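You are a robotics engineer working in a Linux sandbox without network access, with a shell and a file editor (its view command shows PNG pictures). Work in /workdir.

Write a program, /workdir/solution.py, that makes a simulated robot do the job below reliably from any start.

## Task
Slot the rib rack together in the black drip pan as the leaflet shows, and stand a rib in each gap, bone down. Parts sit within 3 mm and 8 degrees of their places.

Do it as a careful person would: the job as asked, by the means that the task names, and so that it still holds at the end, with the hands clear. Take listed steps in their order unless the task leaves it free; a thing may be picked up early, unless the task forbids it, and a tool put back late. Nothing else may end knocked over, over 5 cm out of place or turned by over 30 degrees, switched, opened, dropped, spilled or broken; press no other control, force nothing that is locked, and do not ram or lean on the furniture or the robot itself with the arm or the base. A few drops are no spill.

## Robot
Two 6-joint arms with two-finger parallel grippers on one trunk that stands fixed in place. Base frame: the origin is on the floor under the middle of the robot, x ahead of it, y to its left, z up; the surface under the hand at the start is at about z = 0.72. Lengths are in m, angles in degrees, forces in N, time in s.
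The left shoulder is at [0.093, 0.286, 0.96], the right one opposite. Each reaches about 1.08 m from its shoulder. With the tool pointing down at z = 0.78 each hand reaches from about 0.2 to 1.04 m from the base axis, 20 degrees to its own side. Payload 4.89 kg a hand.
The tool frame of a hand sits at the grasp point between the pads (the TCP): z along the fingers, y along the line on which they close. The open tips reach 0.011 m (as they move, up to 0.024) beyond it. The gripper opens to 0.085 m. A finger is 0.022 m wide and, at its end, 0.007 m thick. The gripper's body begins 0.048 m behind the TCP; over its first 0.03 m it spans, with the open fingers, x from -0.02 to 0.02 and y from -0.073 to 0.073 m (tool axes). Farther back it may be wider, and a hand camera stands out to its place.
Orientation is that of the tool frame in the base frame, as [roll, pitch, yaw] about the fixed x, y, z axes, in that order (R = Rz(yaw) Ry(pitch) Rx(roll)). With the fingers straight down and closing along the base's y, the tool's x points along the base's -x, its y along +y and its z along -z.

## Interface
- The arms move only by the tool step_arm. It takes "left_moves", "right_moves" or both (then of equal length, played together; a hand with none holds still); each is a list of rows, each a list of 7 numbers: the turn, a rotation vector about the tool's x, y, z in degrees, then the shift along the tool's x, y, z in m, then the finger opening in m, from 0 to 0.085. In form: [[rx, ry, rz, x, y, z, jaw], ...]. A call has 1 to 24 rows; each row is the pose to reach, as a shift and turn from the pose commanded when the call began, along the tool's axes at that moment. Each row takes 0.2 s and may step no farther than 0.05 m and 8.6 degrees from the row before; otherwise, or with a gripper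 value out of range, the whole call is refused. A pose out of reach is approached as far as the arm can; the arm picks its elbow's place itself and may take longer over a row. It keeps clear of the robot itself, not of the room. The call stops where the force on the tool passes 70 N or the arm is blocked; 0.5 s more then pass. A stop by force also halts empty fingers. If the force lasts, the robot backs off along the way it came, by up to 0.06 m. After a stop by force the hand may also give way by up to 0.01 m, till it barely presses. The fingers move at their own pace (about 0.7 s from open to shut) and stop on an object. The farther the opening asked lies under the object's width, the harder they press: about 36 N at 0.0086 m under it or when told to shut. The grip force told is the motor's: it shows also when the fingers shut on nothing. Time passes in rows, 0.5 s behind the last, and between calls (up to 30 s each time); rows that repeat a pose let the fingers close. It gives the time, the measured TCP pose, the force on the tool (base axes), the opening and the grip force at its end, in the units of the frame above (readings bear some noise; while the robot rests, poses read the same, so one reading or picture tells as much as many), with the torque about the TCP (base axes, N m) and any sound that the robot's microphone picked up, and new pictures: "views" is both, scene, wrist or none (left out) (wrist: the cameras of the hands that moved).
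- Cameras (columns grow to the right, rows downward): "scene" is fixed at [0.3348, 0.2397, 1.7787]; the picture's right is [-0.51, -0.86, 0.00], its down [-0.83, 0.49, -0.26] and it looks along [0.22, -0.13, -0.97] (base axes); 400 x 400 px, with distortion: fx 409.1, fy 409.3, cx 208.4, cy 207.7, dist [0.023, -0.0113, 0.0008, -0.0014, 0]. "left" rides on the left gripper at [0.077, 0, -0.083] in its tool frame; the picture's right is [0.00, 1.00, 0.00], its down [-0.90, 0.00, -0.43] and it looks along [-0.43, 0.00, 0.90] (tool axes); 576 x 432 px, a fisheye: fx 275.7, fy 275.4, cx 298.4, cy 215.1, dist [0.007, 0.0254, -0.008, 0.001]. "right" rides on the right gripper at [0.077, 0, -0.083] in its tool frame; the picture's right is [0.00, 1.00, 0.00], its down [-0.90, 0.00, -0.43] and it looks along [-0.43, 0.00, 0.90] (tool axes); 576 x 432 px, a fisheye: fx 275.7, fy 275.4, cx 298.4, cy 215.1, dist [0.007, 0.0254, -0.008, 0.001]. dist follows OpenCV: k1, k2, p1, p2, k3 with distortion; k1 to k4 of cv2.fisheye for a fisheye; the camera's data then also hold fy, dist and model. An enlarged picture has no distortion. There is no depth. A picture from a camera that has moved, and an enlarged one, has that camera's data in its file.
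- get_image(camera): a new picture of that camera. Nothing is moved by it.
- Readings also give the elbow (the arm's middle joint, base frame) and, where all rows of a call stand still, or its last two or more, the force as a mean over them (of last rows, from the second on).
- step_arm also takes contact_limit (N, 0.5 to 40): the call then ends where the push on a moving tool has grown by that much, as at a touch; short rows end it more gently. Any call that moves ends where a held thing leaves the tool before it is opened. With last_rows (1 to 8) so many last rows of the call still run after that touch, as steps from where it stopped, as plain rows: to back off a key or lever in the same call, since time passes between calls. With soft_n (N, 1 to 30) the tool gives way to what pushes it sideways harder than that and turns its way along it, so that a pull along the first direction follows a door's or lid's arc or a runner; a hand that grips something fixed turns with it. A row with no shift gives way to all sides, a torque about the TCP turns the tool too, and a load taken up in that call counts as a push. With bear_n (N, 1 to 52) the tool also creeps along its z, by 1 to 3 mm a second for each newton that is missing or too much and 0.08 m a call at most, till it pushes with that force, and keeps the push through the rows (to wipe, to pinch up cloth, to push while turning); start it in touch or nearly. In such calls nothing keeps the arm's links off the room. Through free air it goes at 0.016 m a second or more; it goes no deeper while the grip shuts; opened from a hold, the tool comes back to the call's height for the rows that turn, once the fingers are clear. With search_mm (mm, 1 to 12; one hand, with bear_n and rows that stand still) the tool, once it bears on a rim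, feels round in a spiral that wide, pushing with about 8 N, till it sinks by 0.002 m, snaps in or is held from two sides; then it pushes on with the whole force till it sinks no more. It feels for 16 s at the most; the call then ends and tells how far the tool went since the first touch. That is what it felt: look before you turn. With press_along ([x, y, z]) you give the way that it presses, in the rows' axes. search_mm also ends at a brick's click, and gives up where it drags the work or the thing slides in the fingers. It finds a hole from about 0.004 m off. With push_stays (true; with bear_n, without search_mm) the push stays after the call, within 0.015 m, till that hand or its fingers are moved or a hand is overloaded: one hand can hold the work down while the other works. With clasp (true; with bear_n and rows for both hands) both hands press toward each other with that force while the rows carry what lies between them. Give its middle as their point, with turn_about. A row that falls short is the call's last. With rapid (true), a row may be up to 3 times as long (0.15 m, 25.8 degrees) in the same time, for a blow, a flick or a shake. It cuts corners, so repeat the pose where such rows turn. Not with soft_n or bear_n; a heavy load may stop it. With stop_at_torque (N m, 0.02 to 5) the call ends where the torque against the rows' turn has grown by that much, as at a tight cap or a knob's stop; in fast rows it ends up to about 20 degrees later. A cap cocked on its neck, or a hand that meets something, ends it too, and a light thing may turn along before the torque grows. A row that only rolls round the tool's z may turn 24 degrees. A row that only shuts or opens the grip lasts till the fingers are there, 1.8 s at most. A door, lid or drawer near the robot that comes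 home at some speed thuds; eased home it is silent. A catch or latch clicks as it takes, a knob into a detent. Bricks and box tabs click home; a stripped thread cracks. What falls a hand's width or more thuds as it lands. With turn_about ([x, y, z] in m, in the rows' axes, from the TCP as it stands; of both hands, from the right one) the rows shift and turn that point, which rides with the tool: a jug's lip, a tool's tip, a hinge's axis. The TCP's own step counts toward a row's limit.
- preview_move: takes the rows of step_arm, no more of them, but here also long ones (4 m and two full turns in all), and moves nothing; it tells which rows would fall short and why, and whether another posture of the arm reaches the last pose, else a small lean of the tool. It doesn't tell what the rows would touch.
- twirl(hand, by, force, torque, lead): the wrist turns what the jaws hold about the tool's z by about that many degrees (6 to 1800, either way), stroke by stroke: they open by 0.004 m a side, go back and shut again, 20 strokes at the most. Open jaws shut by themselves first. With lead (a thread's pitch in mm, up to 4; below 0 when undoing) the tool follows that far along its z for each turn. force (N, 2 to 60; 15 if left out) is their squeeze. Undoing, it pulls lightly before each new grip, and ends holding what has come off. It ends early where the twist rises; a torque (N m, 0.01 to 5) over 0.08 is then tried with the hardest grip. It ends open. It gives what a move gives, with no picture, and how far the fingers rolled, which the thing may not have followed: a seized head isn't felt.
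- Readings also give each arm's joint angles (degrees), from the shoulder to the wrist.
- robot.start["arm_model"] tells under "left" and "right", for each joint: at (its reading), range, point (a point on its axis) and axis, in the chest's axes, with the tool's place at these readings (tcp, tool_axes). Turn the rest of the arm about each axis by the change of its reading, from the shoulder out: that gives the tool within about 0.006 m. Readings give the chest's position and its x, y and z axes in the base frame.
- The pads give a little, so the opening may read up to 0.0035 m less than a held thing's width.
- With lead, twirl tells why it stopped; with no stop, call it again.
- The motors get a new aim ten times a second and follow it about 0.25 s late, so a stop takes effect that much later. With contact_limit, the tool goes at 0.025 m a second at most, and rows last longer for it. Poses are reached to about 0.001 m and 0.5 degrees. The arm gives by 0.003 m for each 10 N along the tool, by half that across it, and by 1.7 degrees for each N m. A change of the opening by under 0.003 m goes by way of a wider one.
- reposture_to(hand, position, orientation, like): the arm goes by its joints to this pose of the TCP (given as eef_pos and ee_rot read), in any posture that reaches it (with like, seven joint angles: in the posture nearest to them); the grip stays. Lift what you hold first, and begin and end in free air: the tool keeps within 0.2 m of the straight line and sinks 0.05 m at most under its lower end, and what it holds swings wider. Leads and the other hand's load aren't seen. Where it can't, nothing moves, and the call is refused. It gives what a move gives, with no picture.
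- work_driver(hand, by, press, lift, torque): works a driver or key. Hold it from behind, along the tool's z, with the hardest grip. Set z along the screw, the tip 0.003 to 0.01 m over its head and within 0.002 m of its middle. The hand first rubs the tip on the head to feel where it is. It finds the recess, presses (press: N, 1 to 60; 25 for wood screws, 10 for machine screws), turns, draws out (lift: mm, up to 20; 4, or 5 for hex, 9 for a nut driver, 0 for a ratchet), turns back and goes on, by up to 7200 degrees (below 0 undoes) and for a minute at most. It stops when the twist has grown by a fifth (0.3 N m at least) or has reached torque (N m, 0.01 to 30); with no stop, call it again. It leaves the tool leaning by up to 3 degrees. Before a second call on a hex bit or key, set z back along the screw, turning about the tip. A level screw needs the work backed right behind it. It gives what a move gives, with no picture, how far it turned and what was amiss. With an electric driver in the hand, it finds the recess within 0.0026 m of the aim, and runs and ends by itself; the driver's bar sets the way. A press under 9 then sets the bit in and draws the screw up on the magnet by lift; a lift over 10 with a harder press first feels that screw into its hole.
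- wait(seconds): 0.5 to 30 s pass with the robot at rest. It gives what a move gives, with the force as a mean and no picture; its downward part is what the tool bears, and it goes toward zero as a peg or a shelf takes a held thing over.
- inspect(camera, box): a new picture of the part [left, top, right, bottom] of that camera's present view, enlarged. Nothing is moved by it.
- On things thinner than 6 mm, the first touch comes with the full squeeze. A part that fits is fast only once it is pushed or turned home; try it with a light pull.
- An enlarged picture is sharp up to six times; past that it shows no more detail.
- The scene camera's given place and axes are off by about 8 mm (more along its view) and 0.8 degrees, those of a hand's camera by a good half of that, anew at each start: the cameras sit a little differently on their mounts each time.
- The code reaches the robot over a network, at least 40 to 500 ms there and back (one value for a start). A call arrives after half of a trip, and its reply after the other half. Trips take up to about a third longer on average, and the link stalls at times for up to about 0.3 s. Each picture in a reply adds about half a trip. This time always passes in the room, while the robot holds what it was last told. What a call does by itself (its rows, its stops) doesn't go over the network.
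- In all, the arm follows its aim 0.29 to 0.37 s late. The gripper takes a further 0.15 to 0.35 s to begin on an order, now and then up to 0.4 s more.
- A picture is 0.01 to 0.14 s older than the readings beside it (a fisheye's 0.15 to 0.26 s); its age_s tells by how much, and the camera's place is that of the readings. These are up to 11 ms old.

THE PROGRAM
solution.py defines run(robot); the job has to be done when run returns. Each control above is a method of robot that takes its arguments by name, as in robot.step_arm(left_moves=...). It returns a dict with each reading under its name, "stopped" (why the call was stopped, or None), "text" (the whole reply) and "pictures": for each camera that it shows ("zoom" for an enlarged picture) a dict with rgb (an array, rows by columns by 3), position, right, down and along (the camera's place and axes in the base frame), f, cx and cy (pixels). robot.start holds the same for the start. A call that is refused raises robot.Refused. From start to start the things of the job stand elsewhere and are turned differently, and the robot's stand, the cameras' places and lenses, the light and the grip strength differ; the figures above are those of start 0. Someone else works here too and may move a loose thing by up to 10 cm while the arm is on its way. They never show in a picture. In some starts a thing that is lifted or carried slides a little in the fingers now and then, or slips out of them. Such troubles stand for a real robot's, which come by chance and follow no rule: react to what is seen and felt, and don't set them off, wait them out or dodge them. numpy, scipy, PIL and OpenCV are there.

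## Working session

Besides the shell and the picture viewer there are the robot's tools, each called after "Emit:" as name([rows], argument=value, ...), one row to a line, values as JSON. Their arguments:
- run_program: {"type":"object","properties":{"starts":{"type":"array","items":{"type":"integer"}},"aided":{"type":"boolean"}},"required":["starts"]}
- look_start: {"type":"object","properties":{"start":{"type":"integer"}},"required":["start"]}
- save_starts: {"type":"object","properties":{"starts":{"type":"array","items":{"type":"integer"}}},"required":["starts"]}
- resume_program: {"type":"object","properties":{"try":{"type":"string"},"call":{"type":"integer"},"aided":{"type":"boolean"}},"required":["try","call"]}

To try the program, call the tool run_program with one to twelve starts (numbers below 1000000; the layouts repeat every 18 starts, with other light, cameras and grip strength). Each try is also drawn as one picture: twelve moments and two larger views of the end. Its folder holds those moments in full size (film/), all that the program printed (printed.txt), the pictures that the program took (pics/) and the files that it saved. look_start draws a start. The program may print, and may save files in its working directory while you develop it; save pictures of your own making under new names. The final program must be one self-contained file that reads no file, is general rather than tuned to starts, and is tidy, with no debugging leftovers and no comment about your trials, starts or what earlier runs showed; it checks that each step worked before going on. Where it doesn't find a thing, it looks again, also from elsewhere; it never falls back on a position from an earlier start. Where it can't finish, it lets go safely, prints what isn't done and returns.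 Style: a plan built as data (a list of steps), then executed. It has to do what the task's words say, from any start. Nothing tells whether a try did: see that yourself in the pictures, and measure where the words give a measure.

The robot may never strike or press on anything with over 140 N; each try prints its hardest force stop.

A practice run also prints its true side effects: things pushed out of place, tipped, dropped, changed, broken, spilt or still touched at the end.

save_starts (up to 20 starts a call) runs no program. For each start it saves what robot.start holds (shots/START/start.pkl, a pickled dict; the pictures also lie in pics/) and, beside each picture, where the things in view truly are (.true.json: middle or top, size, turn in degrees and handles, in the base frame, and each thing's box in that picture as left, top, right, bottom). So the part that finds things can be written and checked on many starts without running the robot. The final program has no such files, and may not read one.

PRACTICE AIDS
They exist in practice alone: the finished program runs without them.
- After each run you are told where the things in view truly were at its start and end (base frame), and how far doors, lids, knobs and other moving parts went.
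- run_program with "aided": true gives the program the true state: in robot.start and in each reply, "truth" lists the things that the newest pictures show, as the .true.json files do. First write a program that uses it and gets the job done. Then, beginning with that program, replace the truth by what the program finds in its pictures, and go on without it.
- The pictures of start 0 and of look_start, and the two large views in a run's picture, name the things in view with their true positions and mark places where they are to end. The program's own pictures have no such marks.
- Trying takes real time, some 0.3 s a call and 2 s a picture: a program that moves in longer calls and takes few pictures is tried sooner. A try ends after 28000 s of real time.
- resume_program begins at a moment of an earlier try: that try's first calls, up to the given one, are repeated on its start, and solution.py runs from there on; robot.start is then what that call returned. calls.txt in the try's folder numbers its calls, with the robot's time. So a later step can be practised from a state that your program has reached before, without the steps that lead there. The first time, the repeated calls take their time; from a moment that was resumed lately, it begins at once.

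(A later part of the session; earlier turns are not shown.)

```bash
cd /workdir; cat src/00_head.py src/10_geometry.py src/20_camera.py src/30_arm.py src/50_moves.py
```

```text
"""Slots the rib rack together in the drip pan and stands a rib in each gap.

The job is the list PLAN at the end of this file. Everything is found with the two hand cameras,
which are first calibrated against the still scene. A pose is a 4 x 4 matrix in the base frame;
a thing's own frame sits at its middle, with x along its length and z up.
"""
from contextlib import suppress
from dataclasses import dataclass, replace
from functools import cache, cached_property
from itertools import combinations, product

import cv2
import numpy as np
from scipy.optimize import least_squares
from scipy.spatial.transform import Rotation

TABLE = 0.72
UP = np.array([0.0, 0.0, 1.0])

# Length, thickness and height of the things.
SIZE = {
    "pan": (0.19, 0.31, 0.024),
    "stand": (0.29, 0.174, 0.021),
    "rail": (0.27, 0.003, 0.036),
    "divider": (0.12, 0.003, 0.064),
    "rib": (0.144, 0.038, 0.052),
    "bone": (0.012, 0.026, 0.018),
    "leaflet": (0.44, 0.08, 0.28),
    "floor": (0.19, 0.31, 0.004),
    "long rim": (0.01, 0.31, 0.024),
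    "short rim": (0.19, 0.01, 0.024),
    "clip": (0.016, 0.022, 0.02),
    "rack": (0.13, 0.29, 0.2),
    "gripper": (0.04, 0.146, 0.174),
}
BEARERS = ("stand", "floor", "long rim", "short rim", "clip")
LEAFLET_LEAN = 20
ROUNDING = {"rib": 0.009}
CHAMFER = {"rail": 0.0, "divider": 0.016}
# Height of a part's foot over the table where it belongs, its way down from where it may first touch,
# and from where it has least play.
SEAT_FOOT = {"rail": 0.004, "divider": 0.010, "rib": 0.040}
ENTRY = {"rail": 0.018, "divider": 0.030, "rib": 0.034}
NARROWS = {"rail": 0.018, "divider": 0.014, "rib": 0.0}
GROOVES = (-0.07, -0.035, 0.0, 0.035, 0.07)
GROOVE_FOOT = 0.008


class Trouble(Exception):
    """A step cannot be finished."""


@dataclass(eq=False)
class Thing:
    kind: str
    pose: np.ndarray
    fumbles: int = 0

    @property
    def size(self):
        return np.array(SIZE[self.kind])

    @property
    def place(self):
        return self.pose[:3, 3]

    def at(self, pose):
        return Thing(self.kind, pose)
# ---------------------------------------------------------------- geometry

def shift(x=0.0, y=0.0, z=0.0):
    pose = np.eye(4)
    pose[:3, 3] = x, y, z
    return pose


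def turn(axis, degrees):
    i, j = {"x": (1, 2), "y": (2, 0), "z": (0, 1)}[axis]
    c, s = np.cos(np.radians(degrees)), np.sin(np.radians(degrees))
    pose = np.eye(4)
    pose[i, i], pose[i, j], pose[j, i], pose[j, j] = c, -s, s, c
    return pose


def twist(vector):
    """The pose made of a shift (m) and a rotation vector (radians)."""
    pose = shift(*vector[:3])
    pose[:3, :3] = Rotation.from_rotvec(vector[3:]).as_matrix()
    return pose


def untwist(pose):
    return np.r_[pose[:3, 3], Rotation.from_matrix(pose[:3, :3]).as_rotvec()]


def inverse(pose):
    return np.linalg.inv(pose)


def carry(pose, points):
    return np.asarray(points, float) @ pose[:3, :3].T + pose[:3, 3]


def unit(vectors):
    return vectors / np.maximum(np.linalg.norm(vectors, axis=-1, keepdims=True), 1e-12)


def raised(pose, height):
    return shift(z=height) @ pose


def moved(pose, way):
    return shift(*way) @ pose


def sweep(pose, way):
    """Poses close together on a straight way."""
    return [moved(pose, share * way) for share in np.linspace(0, 1, int(np.linalg.norm(way) / 0.003) + 2)]


def heading(pose):
    """The yaw of a thing or a tool, read from its y axis."""
    return np.degrees(np.arctan2(-pose[0, 1], pose[1, 1]))


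def levelled(pose):
    """The level pose at the same place whose x axis heads the same way."""
    return shift(*pose[:3, 3]) @ turn("z", np.degrees(np.arctan2(pose[1, 0], pose[0, 0])))


def tilt(pose, axis=2):
    """The angle between one of a pose's axes and straight up."""
    return np.degrees(np.arccos(np.clip(pose[2, axis], -1, 1)))


def apart(a, b):
    """Distance and angle between two poses."""
    change = untwist(inverse(a) @ b)
    return np.linalg.norm(change[:3]), np.degrees(np.linalg.norm(change[3:]))


def downward(yaw=0.0, pitch=0.0, roll=0.0):
    """A tool that points down; pitch leans its tips toward +x, roll toward +y."""
    return turn("z", yaw) @ turn("x", roll) @ turn("y", 180 - pitch)


def between(a, b, share):
    """A pose on the way from a to b; the yaw never passes through the robot's own direction."""
    yaw_a, yaw_b = heading(a), heading(b)
    lean_a, lean_b = (turn("z", -yaw_a) @ a)[:3, :3], (turn("z", -yaw_b) @ b)[:3, :3]
    change = Rotation.from_matrix(lean_a.T @ lean_b).as_rotvec()
    pose = shift(*(a[:3, 3] + share * (b[:3, 3] - a[:3, 3])))
    pose[:3, :3] = (turn("z", yaw_a + share * (yaw_b - yaw_a))[:3, :3] @ lean_a
                    @ Rotation.from_rotvec(share * change).as_matrix())
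    return pose


def nearest_on(path, pose):
    """The pose on a path that lies nearest to this one."""
    stops = [between(a, b, share) for a, b in zip(path, path[1:]) for share in np.linspace(0, 1, 13)]
    return min(stops, key=lambda stop: np.linalg.norm(stop[:3, 3] - pose[:3, 3]))


def box_distance(points, thing):
    """Signed distance of points from a thing's bounding box."""
    radius = ROUNDING.get(thing.kind, 0.0)
    beyond = np.abs(carry(inverse(thing.pose), points)) - thing.size / 2 + radius
    return np.linalg.norm(np.maximum(beyond, 0), axis=-1) + np.minimum(beyond.max(axis=-1), 0) - radius


def half_height(thing):
    return np.abs(thing.pose[2, :3]) @ thing.size / 2


def lattice(*ranges):
    return np.array(list(product(*ranges)), float)


def body_points(thing):
    return carry(thing.pose, thing.size * lattice(np.linspace(-0.5, 0.5, 41), (-0.4, 0.4), np.linspace(-0.45, 0.45, 9)))
# ---------------------------------------------------------------- pictures

def pixel_values(image, pixels):
    flat = np.clip(pixels, -9, 9999).astype(np.float32).reshape(-1, 2)
    padded = np.resize(flat, (len(flat) // 1024 + 1, 1024, 2))
    values = cv2.remap(image, padded, None, cv2.INTER_LINEAR).reshape(-1, *image.shape[2:])
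    return values[:len(flat)].reshape(pixels.shape[:-1] + image.shape[2:])


def ramp(values, low, high):
    return np.clip((values - low) / (high - low), 0, 1)


class View:
    """A hand camera's picture, placed with that hand's present calibration."""

    def __init__(self, hand, picture, tool, opening):
        self.hand, self.tool, self.opening = hand, tool, opening
        self.rgb = np.asarray(picture["rgb"], np.uint8)
        self.focal = np.array([picture["f"], picture.get("fy", picture["f"])])
        self.centre = np.array([picture["cx"], picture["cy"]])
        self.fisheye = picture["dist"] if picture.get("model") == "fisheye" else None
        given = shift(*picture["position"])
        given[:3, :3] = Rotation.from_matrix(
            np.column_stack([picture["right"], picture["down"], picture["along"]])).as_matrix()
        self.given = given

    @property
    def pose(self):
        return self.given @ self.hand.mount

    @property
    def eye(self):
        return self.pose[:3, 3]

    def spread(self, angle):
        k, square = self.fisheye, angle * angle
        return angle * (1 + square * (k[0] + square * (k[1] + square * (k[2] + square * k[3]))))

    def project(self, points):
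        local = carry(inverse(self.pose), points)
        side, depth = local[..., :2], local[..., 2:]
        if self.fisheye is None:
            return self.centre + self.focal * side / np.maximum(depth, 1e-6)
        radius = np.maximum(np.linalg.norm(side, axis=-1, keepdims=True), 1e-9)
        angle = np.minimum(np.arctan2(radius, depth), 1.6)
        return self.centre + self.focal * side / radius * self.spread(angle)

    @cached_property
    def open_area(self):
        """1 where the picture shows the room, 0 on the gripper and outside the lens's circle."""
        mask = np.zeros(self.rgb.shape[:2], np.uint8)
        if self.fisheye is None:
            mask[:] = 1
        else:
            cv2.circle(mask, tuple(int(c) for c in self.centre), int(1.1 * self.focal[0]), 1, -1)
        for piece in gripper_pieces(self.opening):
            corners = cv2.convexHull(self.project(carry(self.tool, piece)).astype(np.float32))
            cv2.fillConvexPoly(mask, np.clip(corners, -4000, 4000).astype(np.int32), 0)
        mask[:1], mask[-1:], mask[:, :1], mask[:, -1:] = 0, 0, 0, 0
        return cv2.erode(mask, np.ones((7, 7), np.uint8)).astype(np.float32)

    @cached_property
    def colour(self):
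        return cv2.GaussianBlur(self.rgb.astype(np.float32), (0, 0), 0.7)

    @cached_property
    def lightness(self):
        """Brightness, with 1 for the usual brightness of the room."""
        grey = self.colour.max(axis=2)
        return grey / float(np.percentile(grey[self.open_area > 0], 65))

    @cached_property
    def redness(self):
        red, green, blue = np.moveaxis(self.colour, 2, 0)
        return (red - np.maximum(green, blue)) / (red + 12)

    @cached_property
    def meatiness(self):
        return ramp(self.redness, 0.32, 0.48)

    @cached_property
    def darkness(self):
        return 1 - ramp(self.lightness, 0.38, 0.6)

    @cached_property
    def woodiness(self):
        red, green, blue = np.moveaxis(self.colour, 2, 0)
        yellow = (np.minimum(red, green) - blue) / (green + 12)
        return ramp(yellow, 0.16, 0.4) * ramp(self.redness, 0.02, 0.1) * (1 - ramp(self.redness, 0.38, 0.48))

    @cached_property
    def sheen(self):
        """High on bare metal that mirrors the sky, lower on wood, leaves and the pan."""
        return np.log(self.colour[..., 2] + 10) - 0.6 * np.log(self.colour[..., 0] + 10)

    @cached_property
    def shade(self):
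        """Colour on a scale on which an edge shows as well in the shade as in the light."""
        return np.log(self.colour + 25)

    @cached_property
    def slopes(self):
        """The products of the picture's slopes to the right and downward."""
        right, down = (cv2.Sobel(self.shade, -1, k, 1 - k, scale=0.125) for k in (1, 0))
        products = np.dstack([(right * right).sum(2), (right * down).sum(2), (down * down).sum(2)])
        return cv2.GaussianBlur(products, (0, 0), 0.8)

    def edges(self, points, directions):
        """How clearly the picture shows an edge through each point along its direction, and if the point is in view."""
        pixels = self.project(points)
        x, y = np.moveaxis(unit(self.project(points + 0.001 * directions) - pixels), -1, 0)
        xx, xy, yy = np.moveaxis(pixel_values(self.slopes, pixels), -1, 0)
        along = xx * x * x + 2 * xy * x * y + yy * y * y
        return np.tanh(np.sqrt(np.maximum(xx + yy - 6 * along, 0)) / 0.07), pixel_values(self.open_area, pixels)

    def sample(self, image, points):
        """The values of an image of this view at places in the room."""
        return pixel_values(image, self.project(points))

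    def bearings(self, pixels):
        """Unit rays of a fisheye's pixels, in the camera's own axes."""
        side = (pixels - self.centre) / self.focal
        radius = np.maximum(np.linalg.norm(side, axis=-1, keepdims=True), 1e-9)
        angle = radius.copy()
        for _ in range(12):
            angle += radius - self.spread(angle)
        return np.concatenate([side / radius * np.sin(angle), np.cos(angle)], axis=-1)
# ---------------------------------------------------------------- arms

PARKED = {"left": shift(0.36, 0.38, 1.05) @ downward(), "right": shift(0.42, -0.55, 1.05) @ downward()}
FINGER_TIP = 0.024
CAMERA = np.array([0.077, 0.0, -0.083])


def tip_reach(opening):
    """How far the finger tips stand out beyond the TCP at this opening."""
    return FINGER_TIP - 0.057 * (1 - np.sqrt(1 - ((opening / 2 - 0.005) / 0.057) ** 2))


@cache
def hand_points(opening, sink=0.0):
    """Points on the fingers, knuckles, body and camera, in the tool frame; all but the tips lower by `sink`."""
    tip, half = tip_reach(opening), opening / 2
    # The lowest points lie too close together for a plate to pass between them.
    across = np.linspace(-0.011, 0.011, 9)
    one_side = np.vstack([
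        lattice(across, half + np.array([0.001, 0.0035, 0.0065]), [tip]),
        lattice(across, half + np.linspace(0.0065, 0.013, 4), [tip - 0.0065]),
        lattice(across[::2], half + np.array([0.0065, 0.013]), tip - np.array([0.015, 0.025])),
        lattice(np.linspace(-0.019, 0.019, 5), half + np.linspace(0.012, 0.032, 8), [tip - 0.046]),
        lattice((-0.02, 0.0, 0.02), (0.02, 0.04, 0.06, min(0.073, 0.062 + half / 3)), (-0.05, -0.075)),
    ])
    camera = CAMERA + lattice((-0.02, 0.0, 0.02), (-0.018, 0.0, 0.018), (-0.02, 0.02))
    flange = lattice((-0.03, 0.03), (-0.03, 0.03), (-0.11, -0.15))
    return np.minimum(np.vstack([one_side, one_side * [1, -1, 1], camera, flange]) + (0, 0, sink), (1, 1, tip))


def gripper_pieces(opening):
    """Convex pieces that together cover what a hand's camera sees of its gripper."""
    tip, half = tip_reach(opening), opening / 2
    finger = lattice((-0.012, 0.012), half + np.array([-0.001, 0.008]), (tip + 0.001, tip - 0.04))
    back = lattice((-0.012, 0.012), half + np.array([0.0, 0.014]), (tip - 0.007, tip - 0.04))
    knuckle = lattice((-0.018, 0.018), half + np.array([-0.002, 0.032]), (tip - 0.042, tip - 0.055))
    links = lattice((-0.02, 0.02), (0.008, 0.07), (-0.07, -0.09))
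    side = [np.vstack([finger, back]), np.vstack([back[1::2], knuckle]), np.vstack([knuckle, links])]
    return side + [piece * [1, -1, 1] for piece in side] + [lattice((0, 0.036), (-0.04, 0, 0.04), (-0.069, -0.09))]


class Hand:
    """One arm with its gripper and camera. `aim` is the pose that it was last told."""

    STRETCH = 0.803

    def __init__(self, robot, side):
        self.robot, self.side = robot, side
        self.outward = 1 if side == "left" else -1
        model = robot.start["arm_model"][side]
        self.base = np.array(model["point"][0]) + robot.start["chest position"]
        self.reply = robot.start
        self.aim, self.readings = self.measured, 1
        self.jaw = min(self.width, 0.085)
        self.mount = np.eye(4)
        self.load = self.held = None

    @property
    def measured(self):
        pose = shift(*self.reply[self.side + "_eef_pos"])
        pose[:3, :3] = Rotation.from_euler("xyz", self.reply[self.side + "_ee_rot"], degrees=True).as_matrix()
        return pose

    @property
    def width(self):
        return self.reply[self.side + "_width"]

    @property
    def force(self):
        return np.array(self.reply[self.side + "_force"])

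    @property
    def parked(self):
        return apart(self.aim, PARKED[self.side])[0] < 0.02

    def span(self, thing):
        """How wide a thing is between the pads."""
        return thing.size[np.abs(self.held[:3, 1]).argmax()]

    def holds(self, thing):
        return abs(self.width - self.span(thing)) < (0.0018 if self.span(thing) < 0.01 else 0.007)

    def limb(self, tool):
        """Elbow, first wrist joint and sideways axis of the arm, and how far it is stretched."""
        wrist = tool[:3, 3] - 0.242 * tool[:3, 2]
        x, y, _ = wrist - self.base
        angle = np.arctan2(y, x) + self.outward * np.arcsin(min(1.0, 0.134 / np.hypot(x, y)))
        side = np.array([-np.sin(angle), np.cos(angle), 0.0])
        joint = wrist - 0.1 * unit(np.cross(tool[:3, 2], side)) + 0.134 * self.outward * side
        stretch = np.linalg.norm(joint - self.base)
        line = (joint - self.base) / stretch
        along = (0.425 ** 2 - 0.392 ** 2 + stretch ** 2) / (2 * stretch)
        rise = np.sqrt(max(0.425 ** 2 - along ** 2, 0.0))
        elbow = self.base + along * line + rise * unit(UP - line[2] * line)
        return elbow, joint, self.outward * side, stretch

    def reaches(self, tool):
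        return self.limb(tool)[3] < self.STRETCH

    def play(self, poses, **options):
        """Runs through poses, one a row. Returns why the arm stopped, or None."""
        for first in range(0, len(poses), 24):
            part, back = poses[first:first + 24], inverse(self.aim)
            changes = [untwist(back @ pose) for pose in part]
            rows = [[*map(float, np.degrees(c[3:])), *map(float, c[:3]), float(self.jaw)] for c in changes]
            self.reply = self.robot.step_arm(**{self.side + "_moves": rows}, **options)
            stopped = self.reply["stopped"] or ("out of reach" if "out of reach" in self.reply["text"] else None)
            if stopped:
                on_line = "row's line" in stopped
                self.aim = nearest_on([self.aim] + part, self.measured) if on_line else self.measured
                self.readings = 1 if on_line else 0
                return stopped
            # The aim is not told after a stop, so it is averaged from the readings that follow.
            self.readings = min(self.readings + 1, 8)
            error = untwist(inverse(part[-1]) @ self.measured)
            loaded = np.linalg.norm(self.force) > 4.5
            self.aim = part[-1] @ twist(error * (0 if loaded else 1 / self.readings))
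        return None

    def move(self, *goals, step=0.04, settle=0, **options):
        """Moves through the goals in straight lines, then rests for `settle` rows."""
        poses, last = [], self.aim
        for goal in goals:
            distance, angle = apart(last, goal)
            angle = max(angle, abs(heading(goal) - heading(last)))
            count = int(np.ceil(max(distance / step, angle / 6.5, 1)))
            poses += [between(last, goal, k / count) for k in range(1, count + 1)]
            last = goal
        return self.play(poses + [last] * settle, **options)

    def trimmed(self, goal):
        """What to aim at so that the tool comes to a goal nearby, given how far it is off its aim now."""
        return goal @ inverse(self.measured) @ self.aim

    def press(self, poses, force, **options):
        """Runs through poses while it presses straight down with this force."""
        self.play(poses, bear_n=force, press_along=[float(part) for part in -self.aim[2, :3]], **options)
        self.aim, self.readings = self.measured, 0

    def bear_down(self, width):
        """Bears down lightly; with a width (mm), it also feels round in a spiral till the held part sinks."""
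        search = dict(search_mm=width) if width else {}
        self.press([self.aim] * (2 if width else 10), 8, **search)

    def drag(self, way):
        """Presses on what lies under the finger tips and draws it along."""
        self.press([moved(self.aim, share * way) for share in np.linspace(-0.2, 1.05, 24).clip(0, 1)], 16)

    def set_jaw(self, opening):
        self.jaw = opening
        return self.play([self.aim])

    def view(self, reply, name):
        return View(self, reply["pictures"][name], self.measured, self.width)

    def look(self):
        return self.view(self.robot.get_image(camera=self.side), self.side)
# ---------------------------------------------------------------- getting about

CARRY_FOOT = TABLE + 0.115
SHRUB_CORNER = np.array([-0.23, 0.452])


def clearance(tools, opening, things, sink=0.0):
    """The least distance of a hand from the things and the table, in any of these poses."""
    points = np.vstack([carry(tool, hand_points(opening, sink)) for tool in tools])
    least = points[:, 2].min() - TABLE
    for thing in things:
        low = points[:, 2] < thing.place[2] + half_height(thing) + least
        least = box_distance(points[low], thing).min(initial=least)
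    return least


class Mover:
    """Moves the hands about the table, clear of the shrub, the leaflet and each other."""

    def __init__(self, robot):
        self.hands = {side: Hand(robot, side) for side in ("right", "left")}
        self.shrub = self.leaflet = None

    def other(self, hand):
        return self.hands["left" if hand.side == "right" else "right"]

    def room(self, hand, tool):
        """Free space between an arm and the shrub at the table's left end."""
        if self.shrub is None:
            return 1.0
        elbow, joint, side, _ = hand.limb(tool)
        share = np.linspace(0, 1, 15)[:, None]
        points = np.vstack([elbow + share * (joint - elbow) - 0.007 * side, joint + np.outer((0.02, -0.134), side),
                            carry(tool, lattice([0], [0], (-0.242, -0.12, 0)))])
        radius = np.r_[0.062 - 0.016 * share[:, 0] ** 2, 0.043, 0.06, 0.06, 0.06, 0.075]
        short = self.shrub - points[:, :2]
        return (np.linalg.norm(np.maximum(short, 0), axis=1) + np.minimum(short.max(axis=1), 0) - radius).min()

    def within_reach(self, hand, tool):
        """The nearest pose with the same orientation that the arm can take with room to spare."""
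        home = unit((hand.base - tool[:3, 3]) * [1, 1, 0])
        tall = [self.leaflet] if self.leaflet else []
        for distance, way in product(np.arange(0, 0.4, 0.02), (home, [0, -1, 0], [-1, 0, 0])):
            pose = moved(tool, distance * np.array(way))
            if (hand.limb(pose)[3] < hand.STRETCH - 0.01 and self.room(hand, pose) > 0.02
                    and clearance([pose], 0.085, tall) > 0.03):
                return pose
        return PARKED[hand.side]

    def route(self, hand, goal):
        """Poses that lead to the goal by the shortest of a few ways that keep off the shrub, leaflet and other hand."""
        start, escape = hand.aim, []
        if self.room(hand, start) < -0.004:
            start = self.within_reach(hand, start)
            escape = [start]

        def margins(pose):
            sheet = clearance([pose], hand.jaw, [self.leaflet]) if self.leaflet else 1.0
            own_side = hand.outward * (pose[1, 3] - self.other(hand).aim[1, 3])
            return np.array([self.room(hand, pose), sheet, hand.STRETCH + 0.03 - hand.limb(pose)[3], own_side])

        wanted = np.minimum(np.minimum(margins(start), margins(goal)), 0.025) - 0.002
        asides = [shift(0, -0.1), shift(-0.08, -0.16), shift(-0.12, 0)]
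        ways = [[]] + [[aside @ end] for aside in asides for end in (goal, start)]
        ways += [[one @ start, other @ goal] for one, other in product(asides, asides)]

        def shortfall(vias):
            path = [start, *vias, goal]
            poses = [between(a, b, share) for a, b in zip(path, path[1:]) for share in np.linspace(0.08, 1, 12)]
            return max(max((wanted - margins(pose)).max() for pose in poses), 0)

        best = next((vias for vias in ways if shortfall(vias) == 0), None)
        return [*escape, *(min(ways, key=shortfall) if best is None else best), goal]

    def go(self, hand, goal, settle=0):
        """Goes to a pose in the free air over the table; after a stop, once more from a little higher."""
        for _ in range(2):
            if not hand.move(*self.route(hand, goal), settle=settle):
                return
            if hand.load and not hand.holds(hand.load):
                return
            hand.move(raised(hand.aim, 0.03))
        raise Trouble(f"the {hand.side} hand's way is blocked")

    def travel(self, hand, goal, settle=2):
        self.park(self.other(hand))
        self.go(hand, goal, settle)

    def park(self, hand):
        if not hand.parked:
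            self.go(hand, PARKED[hand.side])

    def nearer_hand(self, point):
        tool = shift(point[0], point[1], TABLE + 0.2) @ downward()
        return min(self.hands.values(),
                   key=lambda hand: apart(self.within_reach(hand, tool), tool)[0] + 0.03 * hand.parked)

    def view_from(self, hand, point, distance, yaw=0, pitch=0, roll=0):
        """A picture of a point, taken from that distance or from as near as the arm can."""
        tool = downward(yaw, pitch, roll)
        tool[:3, 3] = point - tool[:3, :3] @ (distance * unit(np.array([-0.25, 0, 0.97])) + CAMERA)
        tool[2, 3] = max(tool[2, 3], TABLE + (0.25 if hand.load else 0.16))
        if not hand.load:
            hand.jaw = 0.085
        self.travel(hand, self.within_reach(hand, tool))
        return hand.look()
```

```bash
cd /workdir; cat src/55_looking.py src/57_grips.py
```

```text
# ---------------------------------------------------------------- looking round

# Each hand's first views: the spot (ahead, outward), its distance, and the hand's yaw, pitch and roll.
SURVEY = ((-0.02, 0.02, 0.33, 0, 0, 0), (0.03, 0.09, 0.25, -80, 0, 0), (0.08, 0.04, 0.38, -35, 30, 0),
          (-0.08, -0.06, 0.25, 0, 0, 24), (0.0, -0.08, 0.38, 70, 0, 0), (-0.04, 0.1, 0.28, 10, 10, -22))
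# The leans from which a spot is studied, three at a time.
GLANCES = ((0, 0, 0), (0, 28, 14), (0, 8, -22), (50, 10, 0), (-50, 10, 0), (0, 30, -12), (20, 0, 20), (0, 18, 0),
           (-30, 0, -14))
# Spots around the pan from which the whole table is seen.
SPOTS = ((0.0, -0.28), (0.16, -0.25), (0.12, 0.0), (-0.12, -0.05), (0.0, 0.22))


def gaps():
    return [step for step in PLAN if step.part == "rib"]


class Watcher(Mover):
    """Knows where the things are: the plates in the stand (`stock`), fitted (`rack`) or elsewhere (`strays`)."""

    def __init__(self, robot):
        super().__init__(robot)
        self.first_views = [hand.view(robot.start, side) for side, hand in self.hands.items()]
        self.pan = self.stand = None
        self.pan_dragged, self.searches, self.vain_searches = False, 0, 0
        self.stock, self.strays, self.ribs, self.rack = [], [], [], []

    def seat(self, step):
        height = SEAT_FOOT[step.part] + (SIZE[step.part][2] - SIZE["pan"][2]) / 2
        return self.pan.pose @ shift(step.across, step.along, height) @ turn("z", 90 * (step.part == "rail"))

    def things(self, but=None):
        fitted = [Thing(step.part, self.seat(step)) for step in self.rack]
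        known = [*pan_pieces(self.pan), self.stand, self.leaflet, *self.stock, *self.strays, *self.ribs, *fitted]
        return [thing for thing in known if thing and thing is not but]

    def covers(self, but=None):
        """The things that may hide another's outline."""
        loads = [Thing(hand.load.kind, hand.measured @ inverse(hand.held)) for hand in self.hands.values() if hand.load]
        return [thing for thing in self.things(but) + loads if thing.kind in ("rail", "divider", "rib")]

    def in_the_way(self, thing):
        """Whether a loose part lies where the rack belongs."""
        return box_distance(body_points(thing), Thing("rack", self.pan.pose)).min() < 0

    def study(self, point, round_number=0, distance=0.26, hand=None):
        """Three views of a spot; each round takes them from other sides."""
        hand = hand or self.nearer_hand(point)
        first = 3 * (round_number % 3)
        return [self.view_from(hand, np.array(point), distance, *lean) for lean in GLANCES[first:first + 3]]

    def survey(self, _step):
        self.pan, score = find_pan(self.first_views)
        for y in (-0.1, -0.3, 0.05):
            if score < 0.35:
                self.pan, score = find_pan(self.study((0.68, y, TABLE), 0, 0.4, self.hands["right"]))
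        if score < 0.35:
            raise Trouble("the pan is not to be seen")
        self.shrub = self.pan.place[:2] + SHRUB_CORNER
        views = []
        for nearer in (0.0, 0.04):
            for side, middle in (("right", -0.14), ("left", 0.02)):
                hand = self.hands[side]
                for ahead, out, distance, yaw, pitch, roll in SURVEY:
                    spot = self.pan.place + (ahead - nearer, middle + out * hand.outward, 0)
                    views.append(self.view_from(hand, spot, distance + nearer, yaw * hand.outward, pitch, roll))
            marks = calibrate(views)
            if len(marks) > 400:
                break
        else:
            raise Trouble("the cameras do not agree with each other")
        self.leaflet, rough = find_leaflet(marks, self.pan), self.pan
        self.locate_pan(views)
        if apart(rough.pose, self.pan.pose)[0] < 0.025:
            self.shrub = self.pan.place[:2] + SHRUB_CORNER
        self.ribs = self.ribs_seen(views, self.pan.place + (0.03, -0.08, 0), (0.3, 0.45))
        self.stand = find_stand(views[-6:], self.pan.place + (0, 0.25, 0))[0]
        self.locate_plates(0)

    def locate_pan(self, views, hand=None):
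        for round_number in range(4):
            if round_number or not views:
                views = self.study(self.pan.place, round_number, 0.33, hand)
            pan, score = find_pan(views)
            pan.pose, share, count = fit_pan(pan, views, self.covers())
            if score > 0.3 and share > 0.68 - 0.03 * round_number and count > 100:
                for rib in filter(self.in_the_way, self.ribs):
                    rib.pose = pan.pose @ inverse(self.pan.pose) @ rib.pose
                self.pan, self.pan_dragged = pan, False
                return
        raise Trouble("the pan is not to be seen")

    def check_pan(self, view):
        """Follows the pan if it has crept, and finds it anew if it has been moved."""
        pose, share, count = refine_pan(self.pan, [view], [self.stand, *self.covers()])
        if share > 0.68 and count > 50 and apart(self.pan.pose, pose)[0] < 0.002:
            self.pan.pose = between(self.pan.pose, pose, 0.4 * share ** 2)
        else:
            self.locate_pan([], view.hand)

    def locate_plates(self, round_number):
        hand = self.nearer_hand(self.stand.place)
        yaw, pitch, roll = GLANCES[round_number % len(GLANCES)]
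        views = [self.view_from(hand, carry(self.stand.pose, spot), 0.25, yaw, pitch + more, roll)
                 for spot, more in (((-0.02, -0.04, 0.02), 0), ((0.03, 0.04, 0.03), 20), ((-0.04, 0.05, 0.03), 0))]
        # A plate that lies on the stand hides its edge, so its last known place counts for something.
        pose, share, _ = refine_stand(self.stand, views, self.strays)
        fits = [(Thing("stand", pose), share + 0.1), find_stand(views, self.stand.place)]
        kinds = [kind for kind in CHAMFER if self.wanted(kind)]
        finds = [(find_plates(views, stand, kinds, self.stock), stand, share) for stand, share in fits if share > 0.3]
        self.stock, self.stand, _ = max(finds, key=lambda find: 0.15 * len(find[0]) + find[2],
                                        default=([], self.stand, 0))
        self.strays = [plate for plate in self.strays if not overlaps(plate, self.stock)]

    def wanted(self, kind):
        """How many plates of a kind are still to be fitted."""
        return sum(step.part == kind and step not in self.rack for step in PLAN)

    def missing(self, kind):
        """How many plates of a kind are not accounted for."""
        return self.wanted(kind) - sum(plate.kind == kind for plate in self.stock + self.strays)

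    def face(self, plate):
        """Three views of a plate from the side to which its upper face is turned."""
        ahead, left, _ = np.degrees(np.arcsin(plate.pose[:3, 1])) * np.sign(plate.pose[2, 1])
        pitch, roll, hand = np.clip(-ahead, 0, 20), np.clip(-left, -22, 22), self.nearer_hand(plate.place)
        return [self.view_from(hand, plate.place, 0.23, 0, pitch + more, roll + aside)
                for more, aside in ((-10, 10), (12, 0), (-10, -10))]

    def verified(self, plate, score, views):
        """The plate if it shows clearly, or else None. A doubtful find has to show in new views as well."""
        things, lenience = self.things(), 0.025 * self.vain_searches
        if 0.34 - lenience < score < 0.52:
            facing = self.face(plate)
            plate, _ = rate_fallen(plate, facing + best_views(views, plate.place, 4), things)
            score = rate_fallen(plate, facing, things)[1] + 0.1 + lenience
            views = views + facing
        plate = bedded(settle_lean(plate, views, things), things)
        return plate if score >= 0.52 and not overlaps(plate, things) else None

    def locate_strays(self, kind, point):
        """Finds the missing plates that lie around a point, each time from other sides."""
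        point = np.array([point[0], point[1], TABLE + 0.03])
        views = self.study(point, self.searches, 0.28) + self.study(point, self.searches + 1, 0.28)
        self.searches += 1
        while self.missing(kind) > 0:
            finds = find_fallen(kind, views, point, self.things())[:1 + self.vain_searches]
            plate = first_of(self.verified(plate, score, views) for plate, score in finds)
            if not plate:
                return
            self.strays.append(plate)

    def gather(self, kind, near):
        """Looks for the plates of a kind till all are accounted for: in the stand, near a point, then everywhere."""
        spots = [near, self.stand.place, self.pan.place, *(self.pan.place + (*spot, 0) for spot in SPOTS)]
        for round_number, spot in enumerate(spots):
            if round_number < 3:
                self.locate_plates(round_number)
            if self.missing(kind) > 0:
                if round_number == 0:
                    with suppress(Trouble):
                        self.locate_pan([])
                self.locate_strays(kind, spot)
            if self.missing(kind) <= 0:
                return
        self.vain_searches += 1

    def ribs_seen(self, views, centre, half=(0.2, 0.2)):
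        """The ribs that these views show around a centre, but for those printed on the leaflet."""
        found = find_ribs(views, centre, half, [thing for thing in self.covers() if thing.kind != "rib"], self.ribs)
        return [rib for rib in found if not self.leaflet or box_distance(rib.place, self.leaflet) > 0.012]

    def locate_ribs(self, point, round_number=0):
        """Finds anew the ribs that lie around a point; one that has toppled is also seen from its end and its side."""
        views = self.study((point[0], point[1], TABLE + 0.04), round_number)
        found = self.ribs_seen(views, point)
        toppled = [rib for rib in found if tilt(rib.pose) > 15 or rib.place[2] > TABLE + 0.08]
        for rib, (aside, pitch) in product(toppled[:2], ((0, 35), (90, 20))):
            yaw = (heading(levelled(rib.pose)) + aside + 90) % 180 - 90
            views.append(self.view_from(self.nearer_hand(rib.place), rib.place, 0.25, yaw, pitch))
        if toppled:
            found = self.ribs_seen(views, point)
        kept = [rib for rib in self.ribs if np.abs(rib.place - point)[:2].max() > 0.13
                or self.in_the_way(rib) and tilt(rib.pose) < 5 and looks_meaty(rib, views)]
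        self.ribs = found + [rib for rib in kept if clear_of(rib, found)]

    def gather_ribs(self, near, first_round=0):
        """Looks for the ribs till all are accounted for: near a point from all sides, then everywhere."""
        spots = [near, near, *(self.pan.place + (*spot, 0) for spot in SPOTS)]
        for round_number, spot in enumerate(spots, first_round):
            self.locate_ribs(spot, round_number)
            if len(self.ribs) >= len(gaps()):
                return

    def confirm(self, thing, views):
        """Fits a thing where it is thought to be. Returns how far off that was, or None if it is not there."""
        stands, seen = tilt(thing.pose) < 15, False
        if thing.kind == "rib":
            pose, share, count = refine_rib(thing, views, self.covers(thing))
            seen = share > (0.62 if stands else 0.45) and count > 30
        elif not stands:
            pose, share = refine_fallen(thing, views, self.things(thing), LEVEL)
            seen = share > 0.38
        if not seen and thing.kind != "rib" and tilt(thing.pose) < 60:
            pose, share = refine_plate(thing, views, 0.03 if stands else 0.005)
            seen = share > 0.45
        if not seen or thing.kind != "rib" and overlaps(thing.at(pose), self.things(thing)):
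            return None
        off, thing.pose = apart(thing.pose, pose)[0], pose
        return off
# ---------------------------------------------------------------- choosing a grip or a push

# The ways in which a part may be gripped, the plainest first: lean along and across it, place along it, depth, opening.
GRIPS = {
    "rail": ((0, 12, -12, 24), (0,), (0, 0.015, -0.015, 0.03, -0.03), (0.018, 0.014), (0.018,)),
    "divider": ((0, 15, 30, 38, 45), (0,), (0, -0.012, -0.024), (0.028, 0.022), (0.02,)),
    "rib": ((0, 15, -15, 28, -28), (0,), (0, 0.02, -0.02), (0.016, 0.013), (0.06, 0.052, 0.046, 0.043)),
    "placed rib": ((0, 15, -15, 28, -28), (0,), (0, 0.02, -0.02), (0.01,), (0.05, 0.046, 0.043)),
    "far rib": ((0, 15, -15, 28, -28), (0, 10, -10, 18, -18, 25, -25), (0, 0.02, -0.02), (0.032, 0.026),
                (0.07, 0.06, 0.052)),
    "stray rail": ((0, 15), (0,), (0, 0.022, -0.022, 0.036, -0.036, 0.05, -0.05), (0.018, 0.013), (0.018, 0.012)),
    "stray divider": ((0, 15, 30), (0,), (0, 0.022, -0.022, 0.034, -0.034), (0.028, 0.02, 0.015), (0.02, 0.014)),
    "leaning rail": ((0, 15), (0,), (0, 0.025, -0.025, 0.05, -0.05, 0.07, -0.07), (0.018, 0.012), (0.026,)),
    "leaning divider": ((0, 15, 30), (0,), (0, 0.022, -0.022, 0.036, -0.036), (0.026, 0.02, 0.014), (0.036, 0.026)),
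    "stray rib": ((0, 15, -15, 28, -28, 38), (0,), (0, 0.022, -0.022), (0.016, 0.013), (0.066, 0.054, 0.044)),
    "lying rail": ((0,), (0,), (0.028, -0.028, 0.04, -0.04, 0.014, -0.014, 0), (0,), (0.048, 0.043)),
    "lying divider": ((0,), (0,), (0.028, -0.028, 0.016, -0.016), (0,), (0.075, 0.071)),
    "lying rib": ((0, 15, 28), (0,), (0.028, -0.028, 0.04, -0.04), (0.026, 0.02), (0.076, 0.066, 0.06)),
}
# The stages of standing a leaning plate up: share of the turn, gap from the leading pad to the plate's top edge, and
# how much wider and shallower than at the end the fingers are. The edge slides on the pad only once the plate is steep.
RIGHTING = ((0, 0.006, 1, 0.5), (0, 0.001, 1, 0.5), (0.17, 0.001, 1, 0.5), (0.33, 0.001, 1, 0.5),
            (0.5, 0.001, 0.7, 0.45), (0.75, 0.002, 0.3, 0.25), (1, 0.005, 0, 0))
# Where a part may pass from hand to hand: shift ahead of the pan's middle, shift to the left, yaw.
STATIONS = [(x, y, yaw) for yaw in (0, 35, -35) for x, y in ((0, 0), (-0.07, -0.05), (-0.07, -0.16), (-0.04, -0.26))]


@dataclass
class Grip:
    """`local` is the tool in the thing's frame, and `up` the way in that frame from which it comes.

    The open fingers come in `aside` of that place. `goal` is where the grip brings the thing, `reverse`
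    says that it arrives end for end, and `then` is the grip with which the other hand takes it over there.
    A grip that `rights` a leaning plate stands it up before the fingers shut.
    """

    hand: Hand
    local: np.ndarray
    up: np.ndarray
    aside: float
    opening: float
    goal: np.ndarray
    reverse: bool
    cost: float
    rights: bool
    then: "Grip" = None

    def tool(self, thing, short=0.0):
        if self.rights:
            return raised(righting(thing, self.local, self.opening)[0][0], short)
        return thing.pose @ moved(self.local, short * self.up + (0, self.aside, 0))


def grip_pose(size, pitch, roll, offset, depth):
    """The tool in a thing's frame, with its lowest finger corner `depth` under the thing's top."""
    lean = downward(0, pitch, roll)
    tips = carry(lean, lattice((-0.011, 0.011), (-size[1] / 2, size[1] / 2), [tip_reach(size[1])]))
    return shift(offset - 0.012 * lean[0, 2], -0.012 * lean[1, 2], size[2] / 2 - depth - tips[:, 2].min()) @ lean


def righted(plate, share=1.0):
    """The pose of a leaning plate when it has turned about its foot this share of the way to upright."""
    foot, lean = shift(z=-plate.size[2] / 2), np.degrees(np.arctan2(plate.pose[2, 1], plate.pose[2, 2]))
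    return plate.pose @ foot @ turn("x", -share * lean) @ inverse(foot)


def righting(plate, local, opening):
    """The tool poses and openings with which one finger leads a leaning plate's top edge up into this hold."""
    tool, top, stages = righted(plate) @ local, (0, 0, plate.size[2] / 2), []
    edge, toward_foot = carry(righted(plate), top), -unit(plate.pose[:3, 2] * (1, 1, 0))
    depth = edge[2] - carry(tool, hand_points(opening))[:, 2].min()
    for share, gap, wide, shallow in RIGHTING:
        jaw = round(0.01 + wide * (opening - 0.01), 4)
        way = carry(righted(plate, share), top) - edge + (jaw / 2 - gap) * toward_foot + shallow * depth * UP
        stages.append((moved(tool, way), jaw))
    return stages


def lift_to_carry(thing):
    """How far a thing has to rise to pass over everything on the table."""
    return max(CARRY_FOOT - thing.place[2] + half_height(thing), 0.05)


def openness(thing, others):
    """How free a thing lies, from 0 to 1."""
    points = body_points(thing)
    beside = [other for other in others if other.place[2] + half_height(other) > points[:, 2].min() + 0.004]
    return ramp(np.min([box_distance(points, other) for other in beside], axis=0, initial=1), 0, 0.04).mean()


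def first_of(plans):
    return next(filter(None, plans), None)


def cheapest(plans):
    return min(filter(None, plans), key=lambda plan: plan.cost, default=None)


def squared(found, planned):
    """The planned hold of a thing, moved and leaned in the pads' plane to where the tool was found."""
    error = untwist(inverse(planned) @ found)
    return planned @ twist(error * [1, 0, 1, 0, 1, 0])


@dataclass
class Push:
    """A stroke of the shut fingers, against a thing's side or `on_top` of it."""

    hand: Hand
    thing: Thing
    tool: np.ndarray
    stroke: np.ndarray
    on_top: bool = False
    cost: float = 0.0


class Planner(Watcher):
    """Chooses how to get hold of a part."""

    def allows(self, hand, tool):
        """Whether an arm can take a pose, clear of the shrub and with its wrist clear of all on the table."""
        _, joint, side, stretch = hand.limb(tool)
        if stretch > hand.STRETCH or joint[2] < TABLE + 0.105 or self.room(hand, tool) <= 0:
            return False
        wrist = joint - np.outer((0, 0.067, 0.134), side)
        return joint[2] > CARRY_FOOT + 0.07 or all(box_distance(wrist, thing).min() > 0.08 for thing in self.things())

    def choose_grip(self, thing, goal, others, ways, side=0, hands=None, end=0):
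        """The plainest grip with which one arm can take the thing and bring it to the goal, or None.

        `side` turns the grip about the thing's length, for a thing that does not stand the right way up;
        the sign of `end` asks for a hold toward that end of the goal.
        """
        rights, ways, face = "leaning" in ways, GRIPS[ways], turn("x", side)
        pose_held = righted(thing) if rights else thing.pose
        size = thing.size[[0, 2, 1]] if side % 180 else thing.size
        options = sorted(((pitch / 25) ** 2 + 0.1 * (pitch < 0) + abs(roll) / 7 + abs(abs(offset) - ways[2][0]) / 0.015
                          + (ways[3][0] - depth) / 0.006 + (ways[4][0] - opening) / 0.012,
                          pitch, roll, offset, depth, opening)
                         for pitch, roll, offset, depth, opening in product(*ways))
        rises, best = (lift_to_carry(thing), lift_to_carry(thing.at(goal))), None
        # A thing that is nearly at its goal is approached from there, where its neighbours leave most room.
        miss = carry(inverse(thing.pose), goal[:3, 3])
        aside = np.clip(miss[1], -0.002, 0.002) if np.linalg.norm(miss) < 0.008 else 0.0
        for (cost, *shape, opening), half_turn in product(options, (0, 180)):
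            if best and cost >= best.cost:
                break
            local = face @ turn("z", half_turn) @ grip_pose(size, *shape)
            take, gap = pose_held @ shift(y=aside) @ local, None
            stages = righting(thing, local, opening) if rights else [(take, opening)]
            for hand, reverse in product(hands or self.hands.values(), (False, True)):
                put = goal @ turn("z", 180 * reverse) @ local
                poses = [stages[0][0], put, raised(take, rises[0]), raised(put, rises[1])]
                yaws = np.abs([heading(take), heading(put)])
                if (yaws.max() > (150 if side else 125) or max(take[2, 2], put[2, 2]) > -0.5
                        or end * carry(inverse(goal), put[:3, 3])[0] < -0.001
                        or not all(self.allows(hand, pose) for pose in poses)):
                    continue
                if gap is None:
                    way_in = sweep(stages[0][0], 0.03 * (pose_held @ face)[:3, 2])
                    gap = min([clearance(way_in, opening, others + [thing] * rights, 0.007 * (size[2] < 0.01)),
                               *(clearance([tool], jaw, others) for tool, jaw in stages[1:])])
                least = min(gap, clearance([put], round(size[1] + 0.004, 4), others) + 0.003)
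                room = min(self.room(hand, pose) for pose in poses)
                total = (cost + max(0.02 - room, 0) / 0.015 + max(0.004 - least, 0) / 0.001 + yaws.sum() / 400
                         + 0.3 * hand.parked)
                if least > 0 and (best is None or total < best.cost):
                    best = Grip(hand, local, face[:3, 2], aside, opening, goal, reverse, total, rights)
        return best

    def choose_turn(self, thing, goal, others, side):
        """The grips with which a thing on its side is stood up: it passes from hand to hand, leaning halfway."""
        def crowd(station):
            below = np.array([*station[:2, 3], TABLE + 0.05])
            return sum(box_distance(below, other) < 0.06 for other in others if other.kind in ("rib", "divider"))

        best = None
        stations = [shift(*(self.pan.place[:2] + (x, y)), CARRY_FOOT + 0.04) @ turn("z", yaw) for x, y, yaw in STATIONS]
        # A rib is not passed on over the rack or other ribs if there is room elsewhere.
        for number, level in enumerate(sorted(stations, key=crowd) if thing.kind == "rib" else stations):
            if best and best.cost < 4 + 0.3 * number:
                break
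            for giver, end in product(self.hands.values(), (-1, 1)):
                station = level @ turn("x", 45 * giver.outward)
                grip = self.choose_grip(thing, station, others, "lying " + thing.kind, side, [giver], end)
                if grip:
                    tool = station @ turn("z", 180 * grip.reverse) @ grip.local
                    body = Thing("gripper", tool @ shift(z=FINGER_TIP - SIZE["gripper"][2] / 2))
                    grip.then = self.choose_grip(thing.at(station), goal, [body, *others], "stray " + thing.kind,
                                                 0, [self.other(giver)])
                if grip and grip.then:
                    grip.cost += grip.then.cost + 0.3 * number
                    best = cheapest([best, grip])
        return best

    def plan_grip(self, thing, goal, others=None):
        """The best way to bring a part to its goal however it lies, or None."""
        others = self.things(but=thing) if others is None else others
        if thing.fumbles > 1:
            return None
        if tilt(thing.pose) < 5 and thing not in self.strays:
            return self.choose_grip(thing, goal, others, thing.kind)
        direct = first_of(self.choose_grip(thing, goal, others, way + thing.kind)
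                          for way, least, most in (("stray ", 0, 58), ("leaning ", 8, 64))
                          if way + thing.kind in GRIPS and least <= tilt(thing.pose) < most)
        return direct or cheapest(self.choose_turn(thing, goal, others, side) for side in (90, -90)
                                  if tilt(thing.pose @ turn("x", side)) < 50)

    def stroke_from(self, thing, tip, yaw, pitch, stroke, others):
        """The stroke that shut fingers make from this place, by the arm that has most room for it, or None."""
        tool = shift(*tip + 0.011 * abs(np.sin(np.radians(pitch))) * UP) @ downward(yaw, pitch) @ shift(z=-FINGER_TIP)
        poses = [raised(pose, rise) for pose in (tool, moved(tool, stroke)) for rise in (0, 0.08)]
        hands = [hand for hand in self.hands.values() if all(self.allows(hand, pose) for pose in poses)]
        if (hands and abs(heading(tool)) < 150
                and clearance(sweep(raised(tool, 0.005), 0.045 * UP), 0, [thing, *others]) > 0.003
                and clearance(sweep(raised(tool, 0.005), stroke), 0, others) > 0.003):
            return Push(max(hands, key=lambda hand: self.room(hand, tool)), thing, tool, stroke)
        return None

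    def choose_push(self, thing, others, way, spots):
        """The plainest way to push a thing along at one of these spots on its side, or None."""
        ahead, bearing = unit(way), np.degrees(np.arctan2(way[1], way[0]))
        yaws = (90, -90, 0, 180, 65, -65, 115, -115, 45, -45, 135, -135)
        return first_of(self.stroke_from(thing, spot - gap * ahead - 0.002 * UP, bearing + yaw, pitch,
                                         way + (gap - 0.01) * ahead, others)
                        for pitch, gap, spot, yaw in product((0, -28, 28, -38, 38, -48, 48), (0.02, 0.03), spots, yaws))

    def choose_drag(self, plate, others, way):
        """The plainest way to draw a flat plate along from on top, or None; pushing fingers would ride up on it."""
        spots = carry(plate.pose, np.outer((0, 0.1, -0.1, 0.2, -0.2), (plate.size[0], 0, 0))) + 0.002 * UP
        push = first_of(self.stroke_from(plate, spot, yaw, pitch, way, others)
                        for pitch, spot, yaw in product((0, 15, 30), spots, (0, 45, -45, 90, -90)))
        return push and replace(push, on_top=True)

    def slides_freely(self, thing, others, way):
        """Whether a thing can slide this way without running into another or toward the table's edges."""
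        path = np.array([body_points(thing.at(pose)) for pose in sweep(thing.pose, way)])
        gaps = [box_distance(path, other).min(axis=1) for other in others if box_distance(thing.place, other) < 0.3]
        before, after = (np.abs(place[:2] - self.shrub + SHRUB_CORNER + (0.018, 0)) - (0.158, 0.3)
                         for place in (thing.place, thing.place + way))
        return (all(gap.min() > min(gap[0], 0.004) - 0.003 for gap in gaps)
                and (after <= np.maximum(before, 0) + 0.005).all())

    def plan_push(self, thing, goal):
        """The push after which a part is easiest to grip; failing that, one that brings it into the open."""
        others, half, best = self.things(but=thing), thing.size / 2, None
        axes = [0] + [axis for axis in (1, 2) if abs(thing.pose[2, axis]) < 0.5 and half[axis] > 0.01]
        for distance, axis, sign in product((0.025, 0.04, 0.06, 0.1, 0.15, 0.18), axes, (1, -1)):
            way = distance * unit(sign * thing.pose[:3, axis] * [1, 1, 0])
            if best and best.cost < distance / 0.06 or not self.slides_freely(thing, others, way):
                continue
            asides = np.outer((0, 0.02, -0.02), (1, 0, 0)) if axis else np.outer((0, -0.4, -0.7), (0, 0, half[2]))
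            spots = carry(thing.pose, asides - sign * half * np.eye(3)[axis])
            flat = thing.kind != "rib" and abs(thing.pose[2, 1]) > 0.96
            push = flat and self.choose_drag(thing, others, way) or self.choose_push(thing, others, way, spots)
            if push:
                after = thing.at(moved(thing.pose, way))
                on_stand = [(np.abs(carry(inverse(self.stand.pose), place)[:2]) < self.stand.size[:2] / 2 - 0.015).all()
                            for place in (thing.place, after.place)]
                grip = on_stand[0] == on_stand[1] and self.plan_grip(after, goal, others)
                push.cost = grip.cost + distance / 0.06 if grip else 30 - openness(after, others)
                best = cheapest([best, push])
        return best
```

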